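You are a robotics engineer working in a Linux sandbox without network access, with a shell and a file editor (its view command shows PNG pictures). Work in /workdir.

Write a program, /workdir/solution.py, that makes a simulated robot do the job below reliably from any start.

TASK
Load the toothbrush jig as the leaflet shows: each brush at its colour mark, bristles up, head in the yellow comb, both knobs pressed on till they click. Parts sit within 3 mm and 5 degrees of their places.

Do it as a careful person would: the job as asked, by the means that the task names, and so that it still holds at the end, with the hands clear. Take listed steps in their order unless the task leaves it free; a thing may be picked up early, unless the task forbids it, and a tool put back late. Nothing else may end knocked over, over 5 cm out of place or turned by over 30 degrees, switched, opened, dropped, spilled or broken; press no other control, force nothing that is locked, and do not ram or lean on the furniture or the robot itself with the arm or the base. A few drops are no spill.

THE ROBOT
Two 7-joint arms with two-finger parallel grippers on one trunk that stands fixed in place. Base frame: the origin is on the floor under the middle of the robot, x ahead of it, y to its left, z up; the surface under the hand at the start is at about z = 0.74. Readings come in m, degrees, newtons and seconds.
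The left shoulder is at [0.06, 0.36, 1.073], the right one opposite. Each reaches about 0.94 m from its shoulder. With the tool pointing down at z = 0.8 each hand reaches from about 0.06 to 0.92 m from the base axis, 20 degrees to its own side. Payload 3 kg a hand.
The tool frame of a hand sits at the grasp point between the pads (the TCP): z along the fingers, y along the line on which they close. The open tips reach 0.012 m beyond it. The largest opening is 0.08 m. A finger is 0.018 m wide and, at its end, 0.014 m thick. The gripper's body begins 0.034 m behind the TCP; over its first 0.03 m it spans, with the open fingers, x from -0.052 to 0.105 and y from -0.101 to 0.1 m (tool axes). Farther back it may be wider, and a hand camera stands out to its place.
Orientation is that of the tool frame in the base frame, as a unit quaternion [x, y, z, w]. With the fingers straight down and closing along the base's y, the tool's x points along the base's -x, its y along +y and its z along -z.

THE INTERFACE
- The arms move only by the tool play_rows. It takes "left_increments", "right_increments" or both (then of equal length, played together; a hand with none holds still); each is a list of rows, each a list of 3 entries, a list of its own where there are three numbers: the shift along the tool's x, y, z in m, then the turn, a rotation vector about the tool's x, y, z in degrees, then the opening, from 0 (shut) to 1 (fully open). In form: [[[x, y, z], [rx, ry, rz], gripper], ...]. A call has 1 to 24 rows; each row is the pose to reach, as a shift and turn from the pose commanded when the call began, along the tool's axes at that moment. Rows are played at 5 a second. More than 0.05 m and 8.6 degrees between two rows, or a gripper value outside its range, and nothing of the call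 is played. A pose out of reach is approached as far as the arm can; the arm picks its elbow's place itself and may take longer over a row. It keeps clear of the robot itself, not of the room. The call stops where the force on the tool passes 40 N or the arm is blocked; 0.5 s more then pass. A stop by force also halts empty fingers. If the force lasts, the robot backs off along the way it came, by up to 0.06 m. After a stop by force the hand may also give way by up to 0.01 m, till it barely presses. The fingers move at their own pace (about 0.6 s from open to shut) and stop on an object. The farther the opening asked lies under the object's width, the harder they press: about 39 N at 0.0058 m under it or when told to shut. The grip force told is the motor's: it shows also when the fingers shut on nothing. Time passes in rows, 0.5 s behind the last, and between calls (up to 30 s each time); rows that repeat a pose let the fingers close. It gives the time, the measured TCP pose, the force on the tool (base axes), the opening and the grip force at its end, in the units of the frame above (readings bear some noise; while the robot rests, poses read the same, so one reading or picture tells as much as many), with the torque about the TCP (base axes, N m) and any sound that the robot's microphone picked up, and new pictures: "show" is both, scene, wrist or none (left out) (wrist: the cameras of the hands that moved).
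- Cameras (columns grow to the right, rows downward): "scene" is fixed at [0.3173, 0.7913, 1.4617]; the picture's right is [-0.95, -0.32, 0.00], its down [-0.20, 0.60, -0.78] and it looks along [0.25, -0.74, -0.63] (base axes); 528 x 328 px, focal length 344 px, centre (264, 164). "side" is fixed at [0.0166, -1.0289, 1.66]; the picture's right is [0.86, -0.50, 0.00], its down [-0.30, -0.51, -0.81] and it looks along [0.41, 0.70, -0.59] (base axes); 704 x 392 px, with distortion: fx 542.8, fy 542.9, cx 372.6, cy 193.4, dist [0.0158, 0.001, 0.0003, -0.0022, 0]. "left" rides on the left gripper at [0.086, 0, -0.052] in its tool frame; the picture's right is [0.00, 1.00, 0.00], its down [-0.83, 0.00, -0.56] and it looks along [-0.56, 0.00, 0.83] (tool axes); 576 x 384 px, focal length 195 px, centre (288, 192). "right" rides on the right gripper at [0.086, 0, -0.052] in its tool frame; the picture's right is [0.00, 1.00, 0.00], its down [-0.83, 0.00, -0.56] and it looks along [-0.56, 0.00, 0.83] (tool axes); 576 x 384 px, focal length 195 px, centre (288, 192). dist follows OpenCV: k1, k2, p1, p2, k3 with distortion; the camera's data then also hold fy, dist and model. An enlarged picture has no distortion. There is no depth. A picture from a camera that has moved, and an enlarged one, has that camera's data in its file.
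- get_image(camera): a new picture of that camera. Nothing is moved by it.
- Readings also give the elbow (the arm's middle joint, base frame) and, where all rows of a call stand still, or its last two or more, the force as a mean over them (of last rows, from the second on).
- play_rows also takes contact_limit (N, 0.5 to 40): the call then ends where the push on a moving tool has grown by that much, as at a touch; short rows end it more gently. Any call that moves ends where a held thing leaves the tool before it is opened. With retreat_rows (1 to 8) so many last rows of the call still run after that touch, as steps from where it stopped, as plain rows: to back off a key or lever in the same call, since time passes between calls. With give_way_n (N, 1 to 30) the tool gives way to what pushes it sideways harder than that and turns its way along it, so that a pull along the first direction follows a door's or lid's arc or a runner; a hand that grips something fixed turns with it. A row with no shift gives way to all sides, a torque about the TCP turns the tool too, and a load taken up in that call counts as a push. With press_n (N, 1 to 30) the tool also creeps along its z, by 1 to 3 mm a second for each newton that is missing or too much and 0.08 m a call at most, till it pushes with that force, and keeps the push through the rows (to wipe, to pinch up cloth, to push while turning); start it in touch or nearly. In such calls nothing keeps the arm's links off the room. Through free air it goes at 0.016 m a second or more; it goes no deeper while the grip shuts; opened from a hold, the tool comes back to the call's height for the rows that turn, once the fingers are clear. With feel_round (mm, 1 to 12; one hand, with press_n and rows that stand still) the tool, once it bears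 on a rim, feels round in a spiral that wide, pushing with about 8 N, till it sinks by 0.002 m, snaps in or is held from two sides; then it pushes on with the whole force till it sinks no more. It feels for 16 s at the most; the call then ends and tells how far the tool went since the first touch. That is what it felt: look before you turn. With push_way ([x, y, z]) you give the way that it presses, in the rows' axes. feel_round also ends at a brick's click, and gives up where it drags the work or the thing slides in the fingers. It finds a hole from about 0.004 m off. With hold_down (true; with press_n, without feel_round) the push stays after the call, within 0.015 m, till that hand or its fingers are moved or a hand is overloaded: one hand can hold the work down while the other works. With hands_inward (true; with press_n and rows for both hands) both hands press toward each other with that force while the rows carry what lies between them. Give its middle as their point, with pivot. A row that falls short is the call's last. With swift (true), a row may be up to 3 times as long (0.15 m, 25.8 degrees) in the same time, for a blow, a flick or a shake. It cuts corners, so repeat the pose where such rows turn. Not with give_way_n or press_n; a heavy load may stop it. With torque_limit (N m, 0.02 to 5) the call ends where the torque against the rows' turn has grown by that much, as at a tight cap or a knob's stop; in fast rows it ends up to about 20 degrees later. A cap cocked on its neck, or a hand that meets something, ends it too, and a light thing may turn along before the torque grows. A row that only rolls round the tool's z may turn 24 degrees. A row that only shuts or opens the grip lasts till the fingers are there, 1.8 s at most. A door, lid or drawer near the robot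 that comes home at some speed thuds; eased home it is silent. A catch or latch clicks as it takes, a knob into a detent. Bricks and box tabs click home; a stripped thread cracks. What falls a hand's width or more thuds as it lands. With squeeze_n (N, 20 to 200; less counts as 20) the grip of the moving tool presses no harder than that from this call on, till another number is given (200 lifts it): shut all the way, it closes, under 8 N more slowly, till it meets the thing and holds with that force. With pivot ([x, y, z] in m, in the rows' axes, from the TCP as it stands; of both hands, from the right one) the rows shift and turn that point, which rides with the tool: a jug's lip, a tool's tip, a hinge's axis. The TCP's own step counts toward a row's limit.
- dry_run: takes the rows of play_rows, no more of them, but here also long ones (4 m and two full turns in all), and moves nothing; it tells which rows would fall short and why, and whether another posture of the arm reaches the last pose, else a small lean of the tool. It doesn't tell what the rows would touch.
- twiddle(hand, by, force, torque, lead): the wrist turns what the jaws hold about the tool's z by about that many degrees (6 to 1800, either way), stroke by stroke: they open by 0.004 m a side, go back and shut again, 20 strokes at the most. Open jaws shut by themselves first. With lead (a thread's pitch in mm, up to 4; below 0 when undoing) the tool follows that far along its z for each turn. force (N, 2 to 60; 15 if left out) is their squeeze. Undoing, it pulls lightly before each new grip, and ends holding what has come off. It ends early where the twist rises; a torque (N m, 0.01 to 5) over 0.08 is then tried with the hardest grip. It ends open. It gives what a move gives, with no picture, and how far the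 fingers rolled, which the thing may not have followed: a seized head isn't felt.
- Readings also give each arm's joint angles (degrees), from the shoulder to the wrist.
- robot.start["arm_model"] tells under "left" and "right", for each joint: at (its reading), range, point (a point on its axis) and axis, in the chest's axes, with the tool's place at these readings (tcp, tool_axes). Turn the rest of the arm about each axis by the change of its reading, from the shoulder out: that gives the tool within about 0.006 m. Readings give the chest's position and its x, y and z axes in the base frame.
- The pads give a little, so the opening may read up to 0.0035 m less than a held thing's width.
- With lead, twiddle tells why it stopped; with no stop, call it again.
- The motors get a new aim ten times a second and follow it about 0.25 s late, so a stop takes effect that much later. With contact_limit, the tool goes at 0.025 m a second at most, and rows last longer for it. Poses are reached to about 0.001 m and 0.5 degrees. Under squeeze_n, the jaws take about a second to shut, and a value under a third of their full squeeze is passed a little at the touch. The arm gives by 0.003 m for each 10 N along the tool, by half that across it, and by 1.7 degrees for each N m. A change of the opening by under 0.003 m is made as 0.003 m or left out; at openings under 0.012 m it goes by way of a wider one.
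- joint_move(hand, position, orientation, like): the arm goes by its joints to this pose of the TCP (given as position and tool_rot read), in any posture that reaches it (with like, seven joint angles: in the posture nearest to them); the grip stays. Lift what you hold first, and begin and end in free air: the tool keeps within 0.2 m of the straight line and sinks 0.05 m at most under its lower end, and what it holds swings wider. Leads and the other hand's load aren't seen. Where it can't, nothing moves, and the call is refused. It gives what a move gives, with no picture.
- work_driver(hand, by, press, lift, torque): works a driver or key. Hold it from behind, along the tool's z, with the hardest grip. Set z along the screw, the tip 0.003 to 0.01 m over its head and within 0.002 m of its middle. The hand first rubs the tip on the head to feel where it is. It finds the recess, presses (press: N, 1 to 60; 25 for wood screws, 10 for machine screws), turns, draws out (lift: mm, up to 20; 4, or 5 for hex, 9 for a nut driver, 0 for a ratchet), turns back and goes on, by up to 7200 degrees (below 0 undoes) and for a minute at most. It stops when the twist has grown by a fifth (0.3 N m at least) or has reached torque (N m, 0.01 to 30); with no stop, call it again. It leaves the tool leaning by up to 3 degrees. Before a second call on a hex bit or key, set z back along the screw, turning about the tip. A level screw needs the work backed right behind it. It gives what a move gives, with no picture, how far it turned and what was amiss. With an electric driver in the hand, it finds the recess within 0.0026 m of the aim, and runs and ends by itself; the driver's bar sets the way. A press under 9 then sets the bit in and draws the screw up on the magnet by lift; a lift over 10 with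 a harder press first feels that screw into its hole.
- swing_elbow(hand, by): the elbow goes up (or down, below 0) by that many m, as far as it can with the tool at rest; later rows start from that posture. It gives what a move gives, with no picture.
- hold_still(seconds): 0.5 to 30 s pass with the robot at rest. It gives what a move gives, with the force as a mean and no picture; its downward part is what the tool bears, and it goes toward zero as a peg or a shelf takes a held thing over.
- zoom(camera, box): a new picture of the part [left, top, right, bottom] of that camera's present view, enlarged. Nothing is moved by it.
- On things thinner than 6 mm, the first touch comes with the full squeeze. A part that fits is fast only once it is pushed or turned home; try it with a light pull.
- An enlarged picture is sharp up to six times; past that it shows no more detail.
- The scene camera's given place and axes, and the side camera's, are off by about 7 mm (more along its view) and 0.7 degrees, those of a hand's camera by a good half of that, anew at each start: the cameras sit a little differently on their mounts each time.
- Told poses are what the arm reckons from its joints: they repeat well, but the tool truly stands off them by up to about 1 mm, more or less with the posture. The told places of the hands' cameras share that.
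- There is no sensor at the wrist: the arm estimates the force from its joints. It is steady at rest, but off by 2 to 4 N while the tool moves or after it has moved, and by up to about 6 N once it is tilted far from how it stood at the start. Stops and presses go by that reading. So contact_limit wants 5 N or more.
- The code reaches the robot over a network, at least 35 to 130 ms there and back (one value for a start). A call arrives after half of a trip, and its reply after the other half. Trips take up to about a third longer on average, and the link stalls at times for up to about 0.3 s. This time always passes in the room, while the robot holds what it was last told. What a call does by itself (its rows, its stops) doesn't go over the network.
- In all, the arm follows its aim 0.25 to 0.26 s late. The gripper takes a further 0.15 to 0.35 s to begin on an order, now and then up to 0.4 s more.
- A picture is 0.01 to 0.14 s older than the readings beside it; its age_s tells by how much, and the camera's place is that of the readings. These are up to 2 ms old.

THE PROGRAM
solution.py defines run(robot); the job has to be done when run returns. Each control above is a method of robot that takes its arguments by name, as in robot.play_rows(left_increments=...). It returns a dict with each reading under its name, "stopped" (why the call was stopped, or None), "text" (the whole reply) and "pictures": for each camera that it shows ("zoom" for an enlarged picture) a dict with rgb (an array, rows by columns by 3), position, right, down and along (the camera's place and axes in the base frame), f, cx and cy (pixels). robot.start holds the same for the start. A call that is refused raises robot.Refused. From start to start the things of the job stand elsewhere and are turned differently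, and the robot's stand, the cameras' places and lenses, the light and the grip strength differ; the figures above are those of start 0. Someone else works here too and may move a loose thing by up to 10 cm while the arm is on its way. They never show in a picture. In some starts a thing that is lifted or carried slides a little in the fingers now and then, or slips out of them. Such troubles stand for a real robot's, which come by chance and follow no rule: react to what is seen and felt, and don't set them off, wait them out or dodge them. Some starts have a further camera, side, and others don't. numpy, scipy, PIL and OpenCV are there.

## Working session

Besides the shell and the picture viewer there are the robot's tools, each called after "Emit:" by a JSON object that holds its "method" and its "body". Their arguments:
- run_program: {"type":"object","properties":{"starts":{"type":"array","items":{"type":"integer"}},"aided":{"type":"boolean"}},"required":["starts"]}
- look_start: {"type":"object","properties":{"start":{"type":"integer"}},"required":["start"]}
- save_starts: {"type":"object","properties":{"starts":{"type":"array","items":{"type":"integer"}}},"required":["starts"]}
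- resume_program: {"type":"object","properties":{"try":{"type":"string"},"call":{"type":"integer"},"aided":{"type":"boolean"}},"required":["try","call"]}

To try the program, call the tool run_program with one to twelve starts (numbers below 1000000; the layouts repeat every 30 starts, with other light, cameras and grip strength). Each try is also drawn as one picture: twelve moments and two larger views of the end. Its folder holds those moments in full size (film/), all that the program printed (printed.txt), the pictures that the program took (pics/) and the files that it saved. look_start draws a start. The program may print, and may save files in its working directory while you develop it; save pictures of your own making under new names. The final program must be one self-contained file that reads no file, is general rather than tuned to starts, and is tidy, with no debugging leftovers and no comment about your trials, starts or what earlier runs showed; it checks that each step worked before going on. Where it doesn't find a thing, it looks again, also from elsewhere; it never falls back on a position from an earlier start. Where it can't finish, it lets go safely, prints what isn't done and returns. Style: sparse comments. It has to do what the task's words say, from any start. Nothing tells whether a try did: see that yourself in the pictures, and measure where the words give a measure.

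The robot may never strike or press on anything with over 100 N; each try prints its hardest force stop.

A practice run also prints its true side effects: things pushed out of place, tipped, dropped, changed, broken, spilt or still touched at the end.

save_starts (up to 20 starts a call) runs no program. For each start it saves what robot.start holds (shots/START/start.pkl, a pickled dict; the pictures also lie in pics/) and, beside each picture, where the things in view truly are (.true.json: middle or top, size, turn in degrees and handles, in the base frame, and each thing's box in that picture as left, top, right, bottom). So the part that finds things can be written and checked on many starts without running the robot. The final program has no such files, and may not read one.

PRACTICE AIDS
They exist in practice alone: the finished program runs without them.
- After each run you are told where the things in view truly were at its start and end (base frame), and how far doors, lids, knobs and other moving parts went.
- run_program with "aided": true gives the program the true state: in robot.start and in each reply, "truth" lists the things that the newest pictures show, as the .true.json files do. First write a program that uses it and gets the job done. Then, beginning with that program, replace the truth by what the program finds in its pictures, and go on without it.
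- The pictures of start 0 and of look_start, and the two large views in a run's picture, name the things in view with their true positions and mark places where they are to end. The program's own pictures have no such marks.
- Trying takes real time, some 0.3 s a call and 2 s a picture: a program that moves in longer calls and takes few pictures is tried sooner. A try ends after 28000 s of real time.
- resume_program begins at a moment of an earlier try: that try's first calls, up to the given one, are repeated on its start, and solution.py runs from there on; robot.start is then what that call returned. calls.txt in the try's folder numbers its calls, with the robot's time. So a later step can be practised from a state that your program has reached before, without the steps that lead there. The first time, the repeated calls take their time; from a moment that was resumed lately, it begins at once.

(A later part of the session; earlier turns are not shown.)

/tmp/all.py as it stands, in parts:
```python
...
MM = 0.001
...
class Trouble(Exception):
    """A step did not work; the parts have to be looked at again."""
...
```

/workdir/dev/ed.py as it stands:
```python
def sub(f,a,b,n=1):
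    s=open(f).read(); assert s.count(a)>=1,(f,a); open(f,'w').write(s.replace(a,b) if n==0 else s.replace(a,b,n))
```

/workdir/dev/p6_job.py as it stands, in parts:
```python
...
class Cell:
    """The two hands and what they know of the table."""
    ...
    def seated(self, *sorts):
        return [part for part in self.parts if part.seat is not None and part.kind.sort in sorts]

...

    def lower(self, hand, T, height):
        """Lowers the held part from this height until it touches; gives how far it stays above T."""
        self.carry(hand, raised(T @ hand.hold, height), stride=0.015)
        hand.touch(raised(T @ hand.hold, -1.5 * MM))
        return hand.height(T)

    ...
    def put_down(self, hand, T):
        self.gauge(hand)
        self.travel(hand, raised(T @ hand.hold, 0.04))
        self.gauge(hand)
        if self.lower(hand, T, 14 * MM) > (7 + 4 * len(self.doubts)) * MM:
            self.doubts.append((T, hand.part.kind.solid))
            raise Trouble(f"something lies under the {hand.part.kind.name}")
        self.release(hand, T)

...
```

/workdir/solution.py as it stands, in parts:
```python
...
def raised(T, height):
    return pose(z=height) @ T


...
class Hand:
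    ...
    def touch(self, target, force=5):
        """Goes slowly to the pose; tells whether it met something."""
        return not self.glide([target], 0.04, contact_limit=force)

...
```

```bash
cd /workdir/dev; cat p5_plan.py
```

```text
# ---------------------------------------------------------------- planning

@functools.lru_cache(None)
def fingers(gap):
    return Boxes([(pose(), finger_pieces(gap))])


class Part:
    """A part at the pose T. Once seated, it keeps its seat on the jig and how it was put there."""

    def __init__(self, kind, T, examined=False):
        self.kind, self.T, self.examined = kind, T, examined
        self.seat, self.placer, self.hold = None, None, None

    @property
    def line(self):
        """The pose of its middle line."""
        return self.T @ pose(z=self.kind.back / 2)


class Grasp:
    """The tool's pose on a part. Roll and skew gain reach; the part squares up to the pads as they shut."""

    def __init__(self, kind, along, yaw, pitch, roll, lift, slack, skew=0):
        turn = pose(roll=roll) @ pose(pitch=pitch) @ tool_pose(0, 0, 0, yaw)
        self.gap = round(kind.width + (2 * slack + 0.25 * abs(roll) + 0.57 * abs(skew)) * MM, 4)
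        low = apply(turn, finger_pieces(self.gap)[0]).min(0)[2], apply(turn, finger_pieces(self.gap)[3]).min(0)[2]
        x, y, _ = apply(turn, (0, 0, 7 * MM))
        self.approach = pose(along * MM, yaw=skew) @ pose(-x, -y, lift * MM - min(low)) @ turn
        self.bite = kind.flank - max(apply(self.approach, block((-9, 9), (s * self.gap / MM / 2,), (12,)))[:, 2].min()
                                     for s in (1, -1))
        self.hold = pose(along * MM - x, 0, self.approach[2, 3]) @ pose(roll=-roll) @ turn
        self.along, self.yaw, self.pitch, self.roll, self.skew = along, yaw, pitch, roll, skew
        self.off = abs(along + 8 if kind.sort == "brush" else along)
        self.cost = (self.off / 40 + abs(pitch) / 20 + abs(roll) / 6 + abs(skew) / 8
                     + (lift - 1.5) / 10 + (6 - slack) / 6)


def neck_grasp(kind, along, yaw, pitch=0):
    """Where a brush is slim, the open fingers fit between its neighbours in the jig."""
    grasp = Grasp(kind, along, yaw, pitch, 0, 1.6, (14.5 - kind.width / MM) / 2)
    grasp.cost = 2.4 - along / 40
    return grasp


@functools.lru_cache(None)
def grasps(kind):
    """All grasps on a kind, plain ones first. The choices are for along, yaw, pitch, roll and lift."""
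    pitches, rolls = (0, 8, -8, 16, -16, 24, -24, 32, -32), (0, 5, -5, 9, -9)
    if kind is KNOB:
        choices = ((0,), range(0, 360, 15), (0, 12, -12, 24, -24), (0,), (2.5, 11.5))
    elif kind.sort == "knob":
        choices = ((0,), range(0, 360, 180 if kind is LYING_KNOB else 30), range(-42, 43, 6), (0,), (1.5,))
    elif kind is BAR:
        choices = ((0, 12, -12, 25, -25), (0, 180), pitches, rolls[:3], (1.6,))
    elif kind.sort == "comb":
        places = [29 * tooth for tooth in range(-5, 6)] + ([132, -132] if kind is kind.upright else [])
        choices = (places, (0, 180), pitches[:5], rolls + (14, -14, 20, -20), (2.5, 11.5))
    elif kind.sort == "bar":
        choices = ((0, 25, -25, 50, -50, 75, -75), (0, 180), pitches, rolls, (1.6, 6))
    else:
        choices = ((-75, -60, -45, -30, -22, -15, -8, 0, 8, 16, 26, 40, 52), (0, 180), pitches, rolls, (1.6,))
    found = [Grasp(kind, *choice) for choice in itertools.product(*choices, (6, 3))]
    if kind.sort == "brush":
        found += [neck_grasp(kind, along, yaw) for along in NECK for yaw in (0, 180)]
        found += [Grasp(kind, along, yaw, pitch, 0, 1.6, 6, skew) for along, yaw, pitch, skew in itertools.product(
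            (-60, -35, -8, 16), (0, 180), (24, -24, 32, -32, 38, -38), (20, -20, 32, -32, 45, -45, 56, -56))]
    return sorted((grasp for grasp in found if grasp.bite > 2.5 * MM), key=lambda grasp: grasp.cost)


class Room:
    """What stands in the way of a hand."""

    def __init__(self, table, placed, snags):
        self.table, self.boxes, self.snags = table, Boxes(placed), snags
        self.top = Boxes([(pose(0.7, 0, table), [block((-600, 600), (-1200, 1200), (-50, 0))])])

    def spare(self, tool, gap, load=None):
        """How much clearance is left beyond what is needed; a load is boxes and their pose in the hand."""
        spare = min(self.boxes.clearance(HAND_BODY, tool) - 3 * MM, self.top.clearance(HAND_BODY, tool) - 6 * MM,
                    self.boxes.clearance(fingers(gap), tool) - 1 * MM)
        return spare if load is None else min(spare, self.boxes.clearance(load[0], tool @ load[1]))

    def approach(self, hand, tool, gap):
        """The clearance on the way down to a pose; below zero where the hand cannot get there."""
        snagged = any(norm((tool - T)[:2, 3]) < 12 * MM and abs(tool[:3, 1] @ T[:3, 1]) > 0.9
                      and tool[2, 3] < T[2, 3] + 5 * MM for T in self.snags)
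        if snagged or not hand.reaches(tool):
            return -1.0
        spare = self.spare(tool, gap)
        return spare if spare < 0 else min(spare, *(self.spare(raised(tool, h * MM), gap) for h in (12, 30, 55)))


def tightness(spare):
    return max(0.0, 1 - spare / (4 * MM))


def effort(hand, *tools):
    """Prefers short turns of the wrist and an arm that is not stretched."""
    yaws = [hand.split(T)[3] for T in (hand.tool, *tools)]
    return (np.abs(np.diff(yaws)).sum() / 900
            + sum(max(0.0, 0.3 - 6 * hand.spare_reach(T)) + max(0.0, 0.4 - hand.spare_turn(T) / 100) for T in tools))


def options(hands, room, kind, T, limit=np.inf):
    """Yields the hands and grasps that can take a part at T, with their costs, plain grasps first."""
    for grasp, hand in itertools.product(grasps(kind), hands):
        if grasp.cost > limit:
            return
        spare = room.approach(hand, T @ grasp.approach, grasp.gap)
        squared = T @ grasp.approach @ inv(grasp.hold)
        if spare >= 0 and (not grasp.skew or room.boxes.clearance(kind.boxes, squared) > 0):
            yield grasp.cost + tightness(spare), hand, grasp


def fit_for_seat(kind, grasp):
    """Whether a part held like this can be put into the jig, with the camera near enough to its middle."""
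    if kind.sort == "brush" and grasp.yaw == 180 and grasp.along > 8:
        return False
    off, pitch = (25, 16) if kind is BAR else (29, 8) if kind.sort == "comb" else (40, 32)
    return grasp.off <= off and abs(grasp.pitch) <= pitch and abs(grasp.roll) <= 5 and not grasp.skew


def plan_direct(hands, room, seat_room, part, seat):
    """The cheapest (cost, hand, grasp, target) that takes the part to its seat in one go, or None."""
    kind, best = part.kind, None
    for cost, hand, grasp in options(hands, room, kind, part.T, 4):
        if best and grasp.cost > best[0]:
            break
        if not fit_for_seat(kind, grasp):
            continue
        for target in (seat @ pose(yaw=turn) for turn in kind.turns):
            spare = seat_room.approach(hand, target @ grasp.hold, kind.width + 3 * MM)
            total = cost + tightness(spare) / 2 + effort(hand, part.T @ grasp.approach, target @ grasp.hold)
            if spare >= 0 and (best is None or total < best[0]):
                best = total, hand, grasp, target
    return best


def plan_stop(hands, room, seat_room, part, seat, hand, hold):
    """A free place on the table for a held part, from where it can be taken to its seat, or None."""
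    kind = part.kind
    gives = [(other, grasp) for grasp, other, turn in itertools.product(grasps(kind)[:24], hands, kind.turns)
             if fit_for_seat(kind, grasp) and not grasp.roll
             and seat_room.approach(other, seat @ pose(yaw=turn) @ grasp.hold, kind.width + 3 * MM) >= 0]
    stops = [pose(x, seat[1, 3] + y, room.table, yaw) for x in np.arange(0.38, 0.8, 0.04)
             for y in np.arange(-0.44, 0.45, 0.04) for yaw in range(0, 360, 30)]
    stops.sort(key=lambda T: norm((T - part.T)[:3, 3]) + 1.2 * norm((T - seat)[:3, 3]) + norm((T - part.T)[:3, 0]) / 20)
    for stop in stops:
        if (hand.spare_reach(stop @ hold) > 0.02 and room.boxes.clearance(part.kind.boxes, stop, 0.04) > 0.03
                and room.approach(hand, stop @ hold, kind.width + 12 * MM) > 3 * MM
                and any(h.spare_reach(stop @ g.hold) > 0.02 and room.approach(h, stop @ g.hold, g.gap) > 3 * MM
                        for h, g in gives[:8])
                and (not kind.righted or plan_righting(hands, room, seat_room, Part(kind, stop), seat))):
            return stop
    return None


def plan_relay(hands, room, seat_room, part, seat):
    """The (hand, grasp, stop) that takes the part to a better place on the table, or None."""
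    takes = sorted(itertools.islice(options(hands, room, part.kind, part.T), 30), key=lambda option: option[0])
    for _, hand, grasp in takes[:10]:
        stop = plan_stop(hands, room, seat_room, part, seat, hand, grasp.hold)
        if stop is not None:
            return hand, grasp, stop
    return None


def plan_handover(hands, room, part):
    """The (giver, grasp, its pose in the air, taker, grasp) that roll a long part by a quarter turn, or None."""
    righted = part.kind.righted
    quarter = part.kind.stance @ inv(righted.stance)
    seconds = [g for g in grasps(righted) if not g.roll and not g.skew and g.gap > righted.width + 10 * MM]
    best = None
    for cost, giver, first in itertools.islice(options(hands, room, part.kind, part.T), 200):
        taker = giver.other
        for yaw in (0, 180):
            give = pose(0.6, 0, room.table + 0.16, yaw, 0, -angles(quarter)[2] / 2) @ first.hold
            if first.skew or give[1, 2] * giver.side > 0 or not giver.reaches(give):
                continue
            for second in seconds:
                if best and cost + second.cost > best[0]:
                    break
                between = inv(first.hold) @ quarter @ second.hold
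                if taker.reaches(give @ between) and all(
                        WHOLE_HAND.clearance(WHOLE_HAND, pose(z=a) @ between @ pose(z=-b), 0.04) > 0.025
                        for a, b in ((0, 0), (0, 0.04), (0.04, 0))):
                    best = cost + second.cost, giver, first, give, taker, second
    return best and best[1:]


def plan_tilt(hands, room, seat_room, part, seat):
    """The (hand, grasp, new hold, stop) that tip a knob towards upright, far enough to settle so, or None."""
    middle, axis = pose(z=KNOB.top / 2), part.kind.stance[:3, 2]
    takes = list(options(hands, room, part.kind, part.T))
    for size, (_, hand, grasp), way in itertools.product((72, 66, 60), takes, (1, -1)):
        turn = twist(np.r_[0, 0, 0, grasp.hold[:3, 1] * np.radians(size * way)])
        hold = middle @ turn @ inv(middle) @ grasp.hold
        rights = turn[2, :3] @ axis - axis[2] > 0.4
        if rights and room.top.clearance(HAND_BODY, pose(0.6, 0, room.table) @ hold) > 7 * MM:
            stop = plan_stop(hands, room, seat_room, Part(KNOB, part.T), seat, hand, hold)
            if stop is not None:
                return hand, grasp, hold, stop
    return None


def plan_righting(hands, room, seat_room, part, seat):
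    if part.kind.sort == "knob":
        return plan_tilt(hands, room, seat_room, part, seat)
    return plan_handover(hands, room, part)


def plan_neck(hand, room, kind, T, yaw, turn=0.0):
    """The (grasp, first pose, last pose) that take a brush in the jig by its neck and roll it back."""
    for lean, along, pitch in itertools.product((0, 3, -3, 6, -6) if turn else (0,), NECK, (0, -12, 12, -24, 24)):
        grasp = neck_grasp(kind, along, yaw, pitch)
        tools = [T @ rolled(np.clip(lean + turn * s, -9, 9)) @ grasp.hold for s in (0.5, -0.5)]
        if all(room.approach(hand, tool, grasp.gap) >= 0 for tool in tools):
            return grasp, *tools
    raise Trouble(f"the {kind.name} cannot be reached in its seat")


def fingertips(hand, room, part):
    """Yields the poses in which the shut fingertips can be laid on a part, with their costs."""
    kind, tips = part.kind, np.vstack(finger_pieces(0.0))
    for along in {"brush": (-75, -50, -25, 0, 20), "knob": (0,)}.get(kind.sort, (0, 45, -45, 90, -90, 130, -130)):
        point = apply(part.T, (along * MM, 0, kind.back))
        bearing = np.degrees(np.arctan2(*(point - hand.shoulder)[1::-1]))
        leans = [(bearing, pitch) for pitch in (0, 12, 24, 32, 38)] + [(angles(part.T)[0] + yaw, 0) for yaw in (0, 90)]
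        for (yaw, pitch), flip in itertools.product(leans, (180, 0)):
            turn = pose(yaw=yaw, pitch=-pitch) @ tool_pose(0, 0, 0, flip)
            low = apply(turn, tips)
            tool = pose(*point - low[low[:, 2] < low[:, 2].min() + 1e-4].mean(0)) @ turn
            if hand.spare_reach(tool) > 3 * MM and room.approach(hand, tool, 0.0) >= 0:
                yield (abs(along) + pitch) / 4000, tool


def plan_drag(hands, room, part):
    """The (hand, tool pose, shift) that draws a part nearer by the fingertips laid on it, or None."""
    kind, shifts, choices = part.kind, [], []
    least = min(0.024, room.boxes.clearance(kind.boxes, part.T, 0.03) - MM)
    for way in (pose(yaw=angles(part.T)[0] + heading)[:3, 0] for heading in range(0, 360, 15)):
        if kind is kind.upright and kind.sort in ("brush", "comb") and abs(way @ part.T[:3, 0]) < 0.95:
            continue  # it would tip over
        for length in np.arange(0.015, 0.11, 0.015):
            free = room.boxes.clearance(kind.boxes, pose(*way * length) @ part.T, 0.03)
            if free < least:
                break
            shifts.append((way * length, free))
    for hand in hands:
        for (cost, tool), (shift, free) in itertools.product(fingertips(hand, room, part), shifts):
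            choices.append((cost + norm((part.T[:3, 3] + shift - hand.shoulder)[:2]) - free / 2, hand, tool, shift))
    for _, hand, tool, shift in sorted(choices, key=lambda choice: choice[0]):
        sunk = raised(tool, -np.clip(part.T[2, 3] - room.table - MM, 0, 3 * MM))
        if all(room.approach(hand, pose(*shift * share) @ sunk, 0.0) >= 0 for share in (1, 0.75, 0.5, 0.25)):
            return hand, tool, shift
    return None
```

```bash
cd /workdir/dev; python3 - <<'E'
from ed import sub
sub('p6_job.py','if self.lower(hand, T, 14 * MM) > (7','if self.lower(hand, T, 22 * MM) > (7')
E
cat > t_unload.py <<'E'


STATE = dict(armed=False, done=False)
_advance = Cell.advance
def advance2(self, kind, seat):
    if len(self.seated('brush')) == 3 and not STATE['done']:
        STATE['done'] = STATE['armed'] = True
        raise Trouble('forced trouble')
    return _advance(self, kind, seat)
Cell.advance = advance2
_ends = Cell.check_ends
def ends2(self, comb):
    r = _ends(self, comb)
    if STATE['armed'] and comb.kind.colour == 'blue':
        STATE['armed'] = False
        comb.seat = None
        return False
    return r
Cell.check_ends = ends2
E
./build.sh t_unload.py
```

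```text
(no output)
```

Emit:
{"method": "run_program", "body": {"starts": [3,14,25]}}

```text
start 3: the program ran to its end; ended at 1033 s after 613 calls; force stops 1, the hardest at 40 N; side effects: none; picture: runs/061_start3/film.png
truly, at the start (base frame, m): handle comb middle [0.434, 0.065, 0.753], turned 109.0 degrees; neck comb middle [0.815, 0.105, 0.753], turned -92.0 degrees; sample toothbrush middle [0.357, 0.33, 0.749], turned 91.0 degrees; sample toothbrush middle [0.45, -0.22, 0.749], turned 129.0 degrees; sample toothbrush middle [0.678, 0.395, 0.749], turned 96.0 degrees; sample toothbrush middle [0.594, -0.179, 0.749], turned 87.0 degrees; sample toothbrush middle [0.818, 0.405, 0.749], turned 89.0 degrees; sample toothbrush middle [0.725, -0.274, 0.749], turned 89.0 degrees; sample toothbrush middle [0.625, 0.47, 0.749], turned -93.0 degrees; sample toothbrush middle [0.864, -0.209, 0.749], turned -61.0 degrees; sample toothbrush middle [0.66, -0.288, 0.749], turned -104.0 degrees; sample toothbrush middle [0.748, 0.462, 0.749], turned -80.0 degrees; keeper bar middle [0.879, 0.16, 0.745], turned -89.0 degrees; push knob middle [0.428, 0.279, 0.749], turned 134.0 degrees; push knob middle [0.644, -0.108, 0.749], turned 114.0 degrees
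truly, at the end (base frame, m): handle comb middle [0.635, 0.101, 0.763], turned 90.0 degrees; neck comb middle [0.732, 0.101, 0.763], turned -90.0 degrees; sample toothbrush middle [0.683, 0.203, 0.775], turned 0.0 degrees; sample toothbrush middle [0.683, 0.232, 0.775], turned 0.0 degrees; sample toothbrush middle [0.684, 0.174, 0.775], turned 0.0 degrees; sample toothbrush middle [0.684, 0.087, 0.775], turned 0.0 degrees; sample toothbrush middle [0.684, 0.116, 0.775], turned 0.0 degrees; sample toothbrush middle [0.684, 0.058, 0.775], turned 0.0 degrees; sample toothbrush middle [0.684, 0.145, 0.775], turned 0.0 degrees; sample toothbrush middle [0.683, 0.029, 0.775], turned 0.0 degrees; sample toothbrush middle [0.684, -0.03, 0.775], turned 0.0 degrees; sample toothbrush middle [0.683, 0.0, 0.775], turned 0.0 degrees; keeper bar middle [0.689, 0.1, 0.784], turned -90.0 degrees; push knob middle [0.689, 0.266, 0.799], turned 133.0 degrees; push knob middle [0.689, -0.066, 0.799], turned 114.0 degrees
Looking again: forced trouble.
Looking again: the blue comb has left its sockets.
The jig is loaded.
real 750 cpu 80

start 14: the program ran to its end; ended at 1222 s after 710 calls; force stops 1, the hardest at 40 N; side effects: none; picture: runs/061_start14/film.png
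truly, at the start (base frame, m): handle comb middle [0.448, 0.162, 0.753], turned -74.0 degrees; neck comb middle [0.826, 0.166, 0.753], turned 90.0 degrees; sample toothbrush middle [0.417, 0.462, 0.749], turned -55.0 degrees; sample toothbrush middle [0.403, -0.253, 0.749], turned 138.0 degrees; sample toothbrush middle [0.683, 0.548, 0.749], turned 88.0 degrees; sample toothbrush middle [0.545, -0.207, 0.749], turned 86.0 degrees; sample toothbrush middle [0.866, 0.519, 0.749], turned 142.0 degrees; sample toothbrush middle [0.755, -0.176, 0.749], turned 90.0 degrees; sample toothbrush middle [0.565, 0.46, 0.749], turned -47.0 degrees; sample toothbrush middle [0.845, -0.261, 0.749], turned -86.0 degrees; sample toothbrush middle [0.669, -0.215, 0.749], turned -95.0 degrees; sample toothbrush middle [0.733, 0.434, 0.749], turned -89.0 degrees; keeper bar middle [0.864, 0.182, 0.745], turned -90.0 degrees; push knob middle [0.524, 0.256, 0.749], turned 101.0 degrees; push knob middle [0.506, -0.042, 0.749], turned 89.0 degrees
truly, at the end (base frame, m): handle comb middle [0.635, 0.151, 0.763], turned -90.0 degrees; neck comb middle [0.732, 0.151, 0.763], turned 90.0 degrees; sample toothbrush middle [0.683, 0.282, 0.775], turned 0.0 degrees; sample toothbrush middle [0.683, 0.253, 0.775], turned 0.0 degrees; sample toothbrush middle [0.683, 0.224, 0.775], turned 0.0 degrees; sample toothbrush middle [0.683, 0.108, 0.775], turned 0.0 degrees; sample toothbrush middle [0.684, 0.194, 0.775], turned 0.0 degrees; sample toothbrush middle [0.683, 0.137, 0.775], turned 0.0 degrees; sample toothbrush middle [0.683, 0.166, 0.775], turned 0.0 degrees; sample toothbrush middle [0.683, 0.079, 0.775], turned 0.0 degrees; sample toothbrush middle [0.683, 0.02, 0.775], turned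 0.0 degrees; sample toothbrush middle [0.683, 0.05, 0.775], turned 0.0 degrees; keeper bar middle [0.689, 0.15, 0.784], turned -90.0 degrees; push knob middle [0.689, 0.316, 0.799], turned 102.0 degrees; push knob middle [0.689, -0.016, 0.799], turned 89.0 degrees
Looking again: the blue comb is not where it was.
Looking again: forced trouble.
Looking again: the blue comb has left its sockets.
The jig is loaded.
real 907 cpu 110

start 25: the program ran to its end; ended at 1182 s after 686 calls; force stops 1, the hardest at 40 N; side effects: none; picture: runs/061_start25/film.png
truly, at the start (base frame, m): handle comb middle [0.419, -0.002, 0.753], turned 39.0 degrees; neck comb middle [0.801, 0.04, 0.753], turned -90.0 degrees; sample toothbrush middle [0.447, 0.366, 0.749], turned 135.0 degrees; sample toothbrush middle [0.377, -0.225, 0.749], turned -34.0 degrees; sample toothbrush middle [0.674, 0.401, 0.749], turned 77.0 degrees; sample toothbrush middle [0.556, -0.364, 0.749], turned -84.0 degrees; sample toothbrush middle [0.815, 0.308, 0.749], turned -69.0 degrees; sample toothbrush middle [0.74, -0.321, 0.749], turned 72.0 degrees; sample toothbrush middle [0.57, 0.421, 0.749], turned 81.0 degrees; sample toothbrush middle [0.845, -0.288, 0.749], turned -114.0 degrees; sample toothbrush middle [0.619, -0.3, 0.749], turned -87.0 degrees; sample toothbrush middle [0.741, 0.371, 0.749], turned -90.0 degrees; keeper bar middle [0.895, 0.095, 0.745], turned -89.0 degrees; push knob middle [0.48, 0.19, 0.749], turned 141.0 degrees; push knob middle [0.56, -0.138, 0.749], turned 93.0 degrees
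truly, at the end (base frame, m): handle comb middle [0.635, 0.051, 0.763], turned 90.0 degrees; neck comb middle [0.732, 0.05, 0.763], turned 90.0 degrees; sample toothbrush middle [0.683, 0.181, 0.775], turned -1.0 degrees; sample toothbrush middle [0.683, 0.152, 0.775], turned -1.0 degrees; sample toothbrush middle [0.683, 0.123, 0.775], turned -1.0 degrees; sample toothbrush middle [0.684, 0.007, 0.775], turned -1.0 degrees; sample toothbrush middle [0.683, 0.065, 0.775], turned -1.0 degrees; sample toothbrush middle [0.683, 0.036, 0.775], turned 0.0 degrees; sample toothbrush middle [0.683, 0.094, 0.775], turned -1.0 degrees; sample toothbrush middle [0.684, -0.022, 0.775], turned -1.0 degrees; sample toothbrush middle [0.684, -0.08, 0.775], turned 0.0 degrees; sample toothbrush middle [0.683, -0.052, 0.775], turned 0.0 degrees; keeper bar middle [0.689, 0.049, 0.784], turned -90.0 degrees; push knob middle [0.689, 0.216, 0.799], turned 142.0 degrees; push knob middle [0.689, -0.116, 0.799], turned 94.0 degrees
Looking again: forced trouble.
Looking again: the blue comb has left its sockets.
Looking again: the green brush is not where it was.
The jig is loaded.
real 851 cpu 99
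```

```bash
cd /workdir/runs; for r in 061_start3 061_start14 061_start25; do echo == $r; n=$(grep -n -i "force on the tool\|passed 40\|stopped.*force\|overload" $r/trace.txt | head -3 | cut -d: -f1); grep -i -o "stopped[^|]*" $r/trace.txt | sed 's/[0-9.]\+/N/g' | sort | uniq -c; done
```

```text
== 061_start3
      1 stopped in row N (left hand): it sank and bears again, or is held from two sides; the commanded pose is now the measured one
     15 stopped in row N (left hand): the force on the tool changed by as much as was asked; the commanded pose now lies on the row's line, as far along as the tool got
      1 stopped in row N (left hand): the force on the tool passed its limit at N N (the readings are from after the stop); the commanded pose is now the measured one
      1 stopped in row N (right hand): it sank and bears again, or is held from two sides; the commanded pose is now the measured one
      6 stopped in row N (right hand): the force on the tool changed by as much as was asked; the commanded pose now lies on the row's line, as far along as the tool got
== 061_start14
      1 stopped in row N (left hand): it sank and bears again, or is held from two sides; the commanded pose is now the measured one
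     18 stopped in row N (left hand): the force on the tool changed by as much as was asked; the commanded pose now lies on the row's line, as far along as the tool got
      1 stopped in row N (left hand): the force on the tool passed its limit at N N (the readings are from after the stop); the commanded pose is now the measured one
      3 stopped in row N (right hand): the force on the tool changed by as much as was asked; the commanded pose now lies on the row's line, as far along as the tool got
== 061_start25
      1 stopped in row N (left hand): it sank and bears again, or is held from two sides; the commanded pose is now the measured one
     16 stopped in row N (left hand): the force on the tool changed by as much as was asked; the commanded pose now lies on the row's line, as far along as the tool got
      1 stopped in row N (left hand): the force on the tool passed its limit at N N (the readings are from after the stop); the commanded pose is now the measured one
      6 stopped in row N (right hand): the force on the tool changed by as much as was asked; the commanded pose now lies on the row's line, as far along as the tool got
```

```bash
cd /workdir/runs; for r in 061_start3 061_start14 061_start25; do echo == $r; n=$(grep -n "passed its limit" $r/trace.txt | head -1 | cut -d: -f1); sed -n "$((n-12)),$((n+6))p" $r/trace.txt | cut -c1-170; done
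```

```text
== 061_start3
423.0 l [499.2, 166.7, 792.9] [-90.6, -0.2, 0.2] gap 20.2 grip 0.0 F [0.6, 0.9, -1.8] M [0.04, 0.18, -0.05] q [34, 22, -9, 140, 10, 19, -75] v73 
424.5 l [499.7, 166.3, 807.8] [-90.6, -0.2, 0.2] gap 45.1 grip 0.0 F [1.1, -1.5, -2.8] M [0.33, 0.18, -0.14] q [34, 19, -9, 140, 9, 21, -74] v73 
428.7 l [709.8, 200.5, 819.6] [-0.6, 0.1, -0.0] gap 14.2 grip 0.2 F [0.3, 1.4, -2.2] M [-0.04, 0.15, 0.08] q [37, 44, -26, 98, 25, 44, -2] v73 
429.7 l [710.9, 201.4, 801.5] [-0.1, 0.1, -0.0] gap 14.2 grip 0.1 F [0.7, 1.2, -2.8] M [0.02, 0.06, 0.15] q [36, 46, -25, 97, 26, 43, -2] v73 
431.4 l [710.4, 201.1, 779.2] [-0.1, 0.1, -0.0] gap 14.2 grip 0.1 F [-0.4, 0.9, -0.7] M [0.01, 0.19, 0.0] q [35, 48, -24, 96, 27, 41, -2] v73 
432.4 l [710.3, 201.3, 779.1] [-0.1, -0.3, -0.1] gap 10.1 grip 26.1 F [0.5, -0.3, -0.9] M [0.15, 0.31, 0.05] q [35, 48, -23, 97, 27, 41, -3] v73 
433.8 l [710.4, 201.1, 818.8] [-0.1, -0.3, -0.1] gap 10.1 grip 25.9 F [0.4, 0.7, -2.1] M [-0.05, 0.22, 0.0] q [37, 44, -26, 98, 27, 44, -2] v73 
#  gauge green brush 0.79 [1.02, 0.44, 0.0, 0.21, -0.0, 0.0]
437.4 l [485.2, 391.7, 795.2] [-0.3, 0.1, 0.2] gap 10.1 grip 25.8 F [1.4, 0.8, 0.7] M [0.03, 0.35, 0.07] q [32, 19, -30, 148, 32, 18, -28] v74 
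438.4 l [485.5, 390.5, 793.1] [-0.3, 0.1, 0.2] gap 10.1 grip 25.8 F [0.9, 0.7, 0.7] M [0.05, 0.23, -0.02] q [32, 20, -29, 148, 33, 17, -28] v74 
#  gauge green brush 0.81 [0.15, -0.16, -0.0, -0.24, -0.0, 0.0]
439.8 l [484.5, 390.9, 775.8] [0.0, -0.5, 0.1] gap 10.1 grip 25.8 F [-0.3, 0.6, -0.6] M [-0.03, -0.01, -0.06] q [27, 22, -24, 147, 38, 16, -32] v75 
441.6 l [485.4, 391.6, 752.9] [0.1, -0.1, -0.1] gap 10.1 grip 26.1 F [-0.1, -0.6, -1.0] M [0.18, 0.15, 0.06] q [23, 26, -19, 145, 42, 13, -36] v75 stops so far: 1, the ha
#  off [0.57, 0.6, -0.79, 0.18, -0.24, 0.09]
442.8 l [485.3, 391.5, 752.8] [0.1, -0.1, -0.1] gap 20.2 grip 0.1 F [-0.4, -0.5, -1.0] M [0.18, 0.14, 0.07] q [23, 26, -19, 145, 42, 13, -36] v75 stops so far: 1, the har
444.4 l [485.3, 391.3, 792.3] [0.1, -0.2, -0.1] gap 20.2 grip 0.1 F [1.0, -0.4, -1.7] M [0.27, 0.33, 0.06] q [30, 19, -28, 148, 33, 17, -28] v75 stops so far: 1, the hard
445.9 l [485.1, 391.3, 807.5] [0.1, -0.2, -0.1] gap 45.1 grip 0.0 F [1.1, 1.0, -1.4] M [0.02, 0.27, -0.11] q [33, 17, -32, 149, 29, 18, -25] v75 stops so far: 1, the hard
#  relay blue comb right 0 0 0 0 0.026 [460.0, 20.71, 740.33, 120.0, -0.0, 0.0]
449.0 l [620.1, 609.5, 954.0] [0.0, 0.2, -0.1] gap 45.1 grip 0.1 F [2.2, -0.8, -2.4] M [0.29, 0.31, -0.11] q [19, 26, -47, 111, 24, 53, -39] v75 stops so far: 1, the hard
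== 061_start14
470.5 l [471.5, 199.2, 753.7] [-60.7, -0.2, 0.3] gap 19.9 grip 0.0 F [0.5, 0.2, 1.9] M [-0.14, 0.35, 0.08] q [28, 25, -4, 145, 11, 10, -48] v86 
472.1 l [471.4, 199.6, 793.3] [-60.7, -0.2, 0.3] gap 19.9 grip 0.0 F [-1.6, -0.5, -0.6] M [-0.07, -0.03, -0.11] q [30, 18, -7, 147, 9, 16, -46] v86 
473.6 l [472.0, 199.4, 808.8] [-60.7, -0.2, 0.3] gap 44.8 grip 0.0 F [0.5, 0.1, -1.2] M [-0.05, 0.27, -0.06] q [30, 15, -8, 148, 7, 18, -45] v86 
477.0 l [709.9, 251.1, 820.5] [-0.1, -0.0, -0.2] gap 15.0 grip 0.0 F [-1.4, -0.2, -0.6] M [0.03, 0.06, -0.05] q [27, 40, -19, 101, 19, 41, -2] v86 
478.0 l [709.2, 251.4, 803.4] [-0.6, 0.1, 0.1] gap 15.0 grip 0.0 F [0.6, 1.1, -1.4] M [0.0, 0.32, 0.05] q [27, 42, -19, 101, 19, 40, -3] v86 
479.8 l [709.1, 251.1, 779.4] [-0.1, 0.1, 0.1] gap 15.0 grip 0.1 F [0.2, -1.7, 1.1] M [0.05, 0.28, 0.01] q [26, 45, -18, 100, 20, 38, -3] v86 
481.0 l [709.0, 251.6, 779.3] [-0.1, 0.1, 0.1] gap 10.1 grip 23.6 F [0.7, 0.6, 0.7] M [0.04, 0.22, -0.01] q [26, 45, -18, 100, 20, 38, -3] v86 
482.4 l [710.0, 251.3, 819.6] [-0.1, 0.1, 0.1] gap 10.1 grip 23.6 F [0.0, -0.6, 0.5] M [0.09, 0.31, -0.05] q [27, 41, -19, 101, 18, 42, -2] v86 
#  gauge green brush 0.8 [0.2, 0.61, 0.0, 0.1, 0.0, 0.0]
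485.8 l [484.6, 371.0, 793.4] [-0.1, -0.3, -0.1] gap 10.1 grip 24.6 F [-0.7, -1.0, 2.4] M [0.15, 0.2, 0.09] q [23, 17, -20, 150, 24, 15, -19] v87 
#  gauge green brush 0.84 [0.02, -0.16, 0.0, -0.03, 0.0, -0.0]
487.2 l [484.9, 371.3, 775.4] [-0.1, 0.1, -0.3] gap 10.1 grip 24.4 F [-0.8, -0.7, 1.5] M [0.19, 0.16, 0.1] q [20, 21, -16, 149, 27, 12, -22] v88 
489.0 l [485.0, 371.4, 753.2] [-0.1, -0.2, 0.1] gap 10.1 grip 24.2 F [-1.0, -0.4, -0.7] M [-0.16, 0.08, 0.01] q [19, 25, -14, 147, 33, 11, -26] v88 stops so far: 1, the h
#  off [-0.16, -0.07, -0.04, -0.11, 0.17, -0.22]
490.0 l [485.0, 371.3, 753.0] [-0.1, -0.2, 0.1] gap 20.3 grip 0.0 F [-0.7, -0.3, -0.3] M [-0.18, 0.09, 0.01] q [18, 25, -13, 146, 33, 11, -27] v88 stops so far: 1, the ha
491.6 l [484.5, 371.3, 793.1] [-0.1, -0.3, 0.1] gap 20.3 grip 0.0 F [-0.3, -0.4, -1.2] M [-0.08, 0.17, -0.24] q [25, 18, -22, 149, 26, 16, -21] v88 stops so far: 1, the h
493.1 l [484.5, 371.4, 808.0] [-0.1, -0.3, 0.1] gap 45.1 grip 0.1 F [0.7, -0.7, -0.7] M [0.0, 0.36, -0.01] q [27, 15, -25, 150, 22, 18, -18] v88 stops so far: 1, the hard
495.7 l [710.3, 282.0, 820.6] [-0.1, -0.2, 0.1] gap 14.3 grip 0.1 F [-0.3, 0.0, 1.4] M [-0.2, 0.11, 0.15] q [27, 40, -22, 102, 21, 42, -6] v88 stops so far: 1, the hardes
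496.7 l [710.5, 282.5, 802.4] [-0.6, 0.2, -0.2] gap 14.3 grip 0.2 F [-1.2, 0.1, 1.5] M [0.01, 0.03, 0.13] q [26, 42, -21, 102, 22, 40, -7] v88 stops so far: 1, the hardes
== 061_start25
464.1 l [472.4, 90.5, 753.8] [-60.3, -0.2, -0.1] gap 20.1 grip 0.0 F [0.3, -0.6, 0.4] M [0.15, -0.03, 0.02] q [23, 29, 8, 136, -15, 16, -16] v78 
465.8 l [472.3, 90.8, 793.9] [-60.3, -0.2, -0.1] gap 20.1 grip 0.1 F [-0.1, -1.2, -0.8] M [0.13, -0.03, -0.01] q [20, 23, 11, 138, -12, 20, -18] v78 
467.3 l [472.2, 89.9, 808.5] [-60.3, -0.2, -0.1] gap 45.2 grip 0.0 F [-1.1, -0.4, -1.5] M [0.14, -0.15, -0.07] q [20, 21, 12, 138, -11, 22, -19] v78 
470.4 l [710.5, 180.5, 819.5] [-0.1, -0.1, 0.2] gap 14.3 grip 0.0 F [0.1, 0.0, -0.7] M [0.02, -0.02, -0.03] q [16, 41, -1, 97, 1, 42, 14] v78 
471.4 l [709.0, 179.8, 802.5] [-0.2, 0.3, -0.3] gap 14.3 grip 0.0 F [0.1, -0.9, -0.8] M [0.13, -0.05, -0.13] q [17, 43, -1, 97, 1, 40, 15] v78 
473.2 l [710.0, 180.0, 779.0] [-0.2, -0.1, 0.0] gap 14.3 grip 0.1 F [1.0, -0.4, -0.7] M [0.13, 0.07, -0.06] q [16, 46, -1, 96, 1, 38, 14] v78 
474.2 l [710.0, 180.1, 778.8] [-0.2, -0.1, 0.0] gap 10.2 grip 26.9 F [0.8, -0.3, -0.5] M [0.12, 0.07, -0.04] q [16, 46, -1, 96, 1, 38, 14] v78 
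475.6 l [710.1, 180.1, 819.9] [-0.2, -0.1, 0.0] gap 10.2 grip 27.2 F [0.0, -0.3, -0.5] M [0.1, -0.02, -0.09] q [16, 41, -1, 97, 1, 42, 14] v78 
#  gauge green brush 0.78 [0.89, -0.27, 0.0, -0.27, 0.0, 0.0]
479.3 l [440.7, 272.2, 792.4] [30.6, -0.0, 0.1] gap 9.9 grip 26.8 F [0.0, -0.8, -0.6] M [0.03, -0.02, -0.19] q [19, 13, -4, 156, 6, 11, 40] v79 
#  gauge green brush 0.89 [-0.12, 0.02, -0.0, 0.06, -0.0, -0.0]
480.8 l [442.7, 272.5, 773.7] [30.1, 0.1, 0.1] gap 9.9 grip 27.3 F [-0.1, -0.1, -1.5] M [0.03, 0.0, 0.02] q [17, 17, -3, 155, 7, 8, 38] v80 
482.5 l [442.1, 272.5, 752.6] [30.0, -0.2, -0.3] gap 9.9 grip 26.7 F [-0.2, 0.3, 1.0] M [0.03, -0.13, 0.04] q [15, 22, -1, 154, 8, 4, 37] v80 stops so far: 1, the hardest
#  off [0.08, -0.35, 0.34, -0.03, -0.23, -0.23]
483.8 l [442.1, 272.5, 752.6] [30.0, -0.2, -0.3] gap 20.1 grip 0.1 F [-0.3, 0.1, -0.5] M [0.04, -0.13, 0.03] q [15, 22, -1, 154, 8, 4, 37] v80 stops so far: 1, the hardes
485.4 l [441.3, 273.0, 792.5] [30.0, -0.2, -0.3] gap 20.1 grip 0.0 F [0.6, -0.9, -1.3] M [0.07, 0.03, -0.13] q [18, 13, -4, 156, 6, 10, 38] v80 stops so far: 1, the harde
486.5 l [442.3, 272.8, 807.9] [30.0, -0.3, -0.3] gap 44.9 grip 0.0 F [0.3, -0.4, -0.5] M [0.08, 0.01, -0.12] q [19, 10, -5, 157, 5, 13, 39] v80 stops so far: 1, the harde
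#  relay blue comb right 0 0 0 0 0.026 [460.0, -70.77, 739.46, 120.0, -0.0, 0.0]
490.1 l [620.0, 610.2, 951.3] [0.0, -0.2, 0.3] gap 44.9 grip 0.1 F [0.3, -0.7, -1.6] M [0.19, 0.01, -0.02] q [-4, 20, -22, 111, 10, 50, -30] v80 stops so far: 1, the hard
```

```bash
cd /workdir/runs; for r in 061_start3 061_start14 061_start25; do echo == $r; grep "passed its limit" $r/trace.txt | head -1 | cut -c140-700; done; grep -n "def finger_pieces" -A12 /workdir/dev/p2_shapes.py; grep -n "NECK" /workdir/dev/p2_shapes.py; grep -n "gauge green\|#  off" 061_start3/trace.txt | tail -30 | cut -c1-120
```

```text
== 061_start3
36] v75 stops so far: 1, the hardest at 40 N | stopped in row 2 (left hand): the force on the tool passed its limit at 40 N (the readings are from after the stop); the commanded pose is now the measured one
== 061_start14
-26] v88 stops so far: 1, the hardest at 40 N | stopped in row 2 (left hand): the force on the tool passed its limit at 40 N (the readings are from after the stop); the commanded pose is now the measured one
== 061_start25
80 stops so far: 1, the hardest at 40 N | stopped in row 2 (left hand): the force on the tool passed its limit at 40 N (the readings are from after the stop); the commanded pose is now the measured one
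130:def finger_pieces(gap):
131-    """Both fingers in the tool frame."""
132-    h = gap / MM / 2
133-    steps = (((-9, 9), 0, 14.5, (-5, 12)), ((-10, 10), 7, 20, (-13, -5)), ((-10.5, 10.5), 10, 26, (-34, -13)))
134-    return [block(x, (s * (h + a), s * (h + b)), z) for s in (1, -1) for x, a, b, z in steps]
135-
136-
137-PALM = [block((-24, 24), (-102, 102), (-60, -34))]
138-BODY = [(pose(), PALM + [block((-32, 32), (-103, 103), (-125, -60)), block((-53, -24), (-19, 19), (-82, -41)),
139-                         block((-90, 90), (-90, 90), (-230, -125))]),
140-        (pose(94 * MM, 0, -65 * MM, pitch=-34), [block((-15, 15), (-15, 15), (-15, 15))])]
141-HAND_BODY = Boxes(BODY)
142-WHOLE_HAND = Boxes(BODY + [(pose(), finger_pieces(0.03))])
113:NECK = (26, 19)
143:#  off [-0.08, 1.0, 0.14, 0.11, -0.26, -0.03]
162:#  off [-0.22, -0.22, -0.11, 0.17, 0.06, -0.17]
246:#  off [0.3, -0.1, -0.86, -0.06, 0.05, -0.06]
255:#  gauge green brush 0.78 [0.7, 0.45, 0.0, 0.29, 0.0, -0.0]
257:#  gauge green brush 0.88 [0.15, -0.02, 0.0, 0.17, 0.0, -0.0]
260:#  off [-0.12, 0.58, -0.79, -0.15, -0.25, -0.04]
269:#  gauge green brush 0.79 [1.02, 0.44, 0.0, 0.21, -0.0, 0.0]
272:#  gauge green brush 0.81 [0.15, -0.16, -0.0, -0.24, -0.0, 0.0]
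275:#  off [0.57, 0.6, -0.79, 0.18, -0.24, 0.09]
294:#  off [-0.97, -0.35, -0.53, -0.11, -0.25, 0.01]
328:#  off [-0.52, -0.49, 3.84, 0.11, 0.74, -0.02]
330:#  off [-1.39, -1.55, 3.94, 0.27, 0.65, -0.27]
332:#  off [-1.18, -0.69, -0.46, 0.11, 0.57, -0.02]
349:#  gauge green brush 0.76 [0.66, 0.54, -0.0, 0.09, -0.0, 0.0]
353:#  off [0.31, -0.09, -0.03, 0.27, 0.1, -0.04]
368:#  gauge green brush 0.83 [-0.19, 0.4, 0.0, -0.18, -0.0, -0.0]
372:#  off [-0.05, 0.39, 0.34, -0.11, -0.32, -0.09]
391:#  off [-0.03, -0.53, -0.07, 0.15, -0.22, -0.13]
410:#  off [-0.18, 0.2, 0.14, -0.08, -0.24, 0.2]
431:#  off [0.48, 0.53, 0.22, -0.03, -0.13, 0.15]
455:#  off [0.72, 0.75, 0.24, -0.26, -0.31, 0.36]
474:#  off [0.16, 0.57, -0.11, -0.07, 0.11, -0.32]
495:#  off [1.57, 0.51, 1.77, 0.11, -0.17, -0.09]
515:#  off [-0.14, 0.25, 0.07, 0.04, 0.26, 0.2]
535:#  off [0.12, 0.32, 0.03, -0.09, -0.12, -0.08]
620:#  off [-0.27, -0.59, -0.02, -0.14, -0.3, -0.16]
639:#  off [-0.19, 0.16, 11.37, 0.02, 0.0, -0.16]
641:#  off [-0.83, 0.12, 1.58, 0.1, -0.65, -0.32]
665:#  off [0.04, -0.02, 12.56, 0.12, 0.16, 0.02]
667:#  off [-0.09, 0.43, 2.16, 0.12, -0.11, 0.23]
```

```bash
cd /workdir/dev; python3 - <<'E'
from ed import sub
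sub('p6_job.py','def lower(self, hand, T, height):','def lower(self, hand, T, height, depth=1.5 * MM):')
sub('p6_job.py','hand.touch(raised(T @ hand.hold, -1.5 * MM))','hand.touch(raised(T @ hand.hold, -depth))')
sub('p6_job.py','if self.lower(hand, T, 22 * MM) > (7','if self.lower(hand, T, 22 * MM, 0.5 * MM) > (7')
E
python3 final.py; cp ../solution.py clean_v9.py; mkdir -p v9; cp p[0-9]*.py v9/
```

```text
never read: ['_', '__init__', 'run']
1838 lines; long: []
['open']
```

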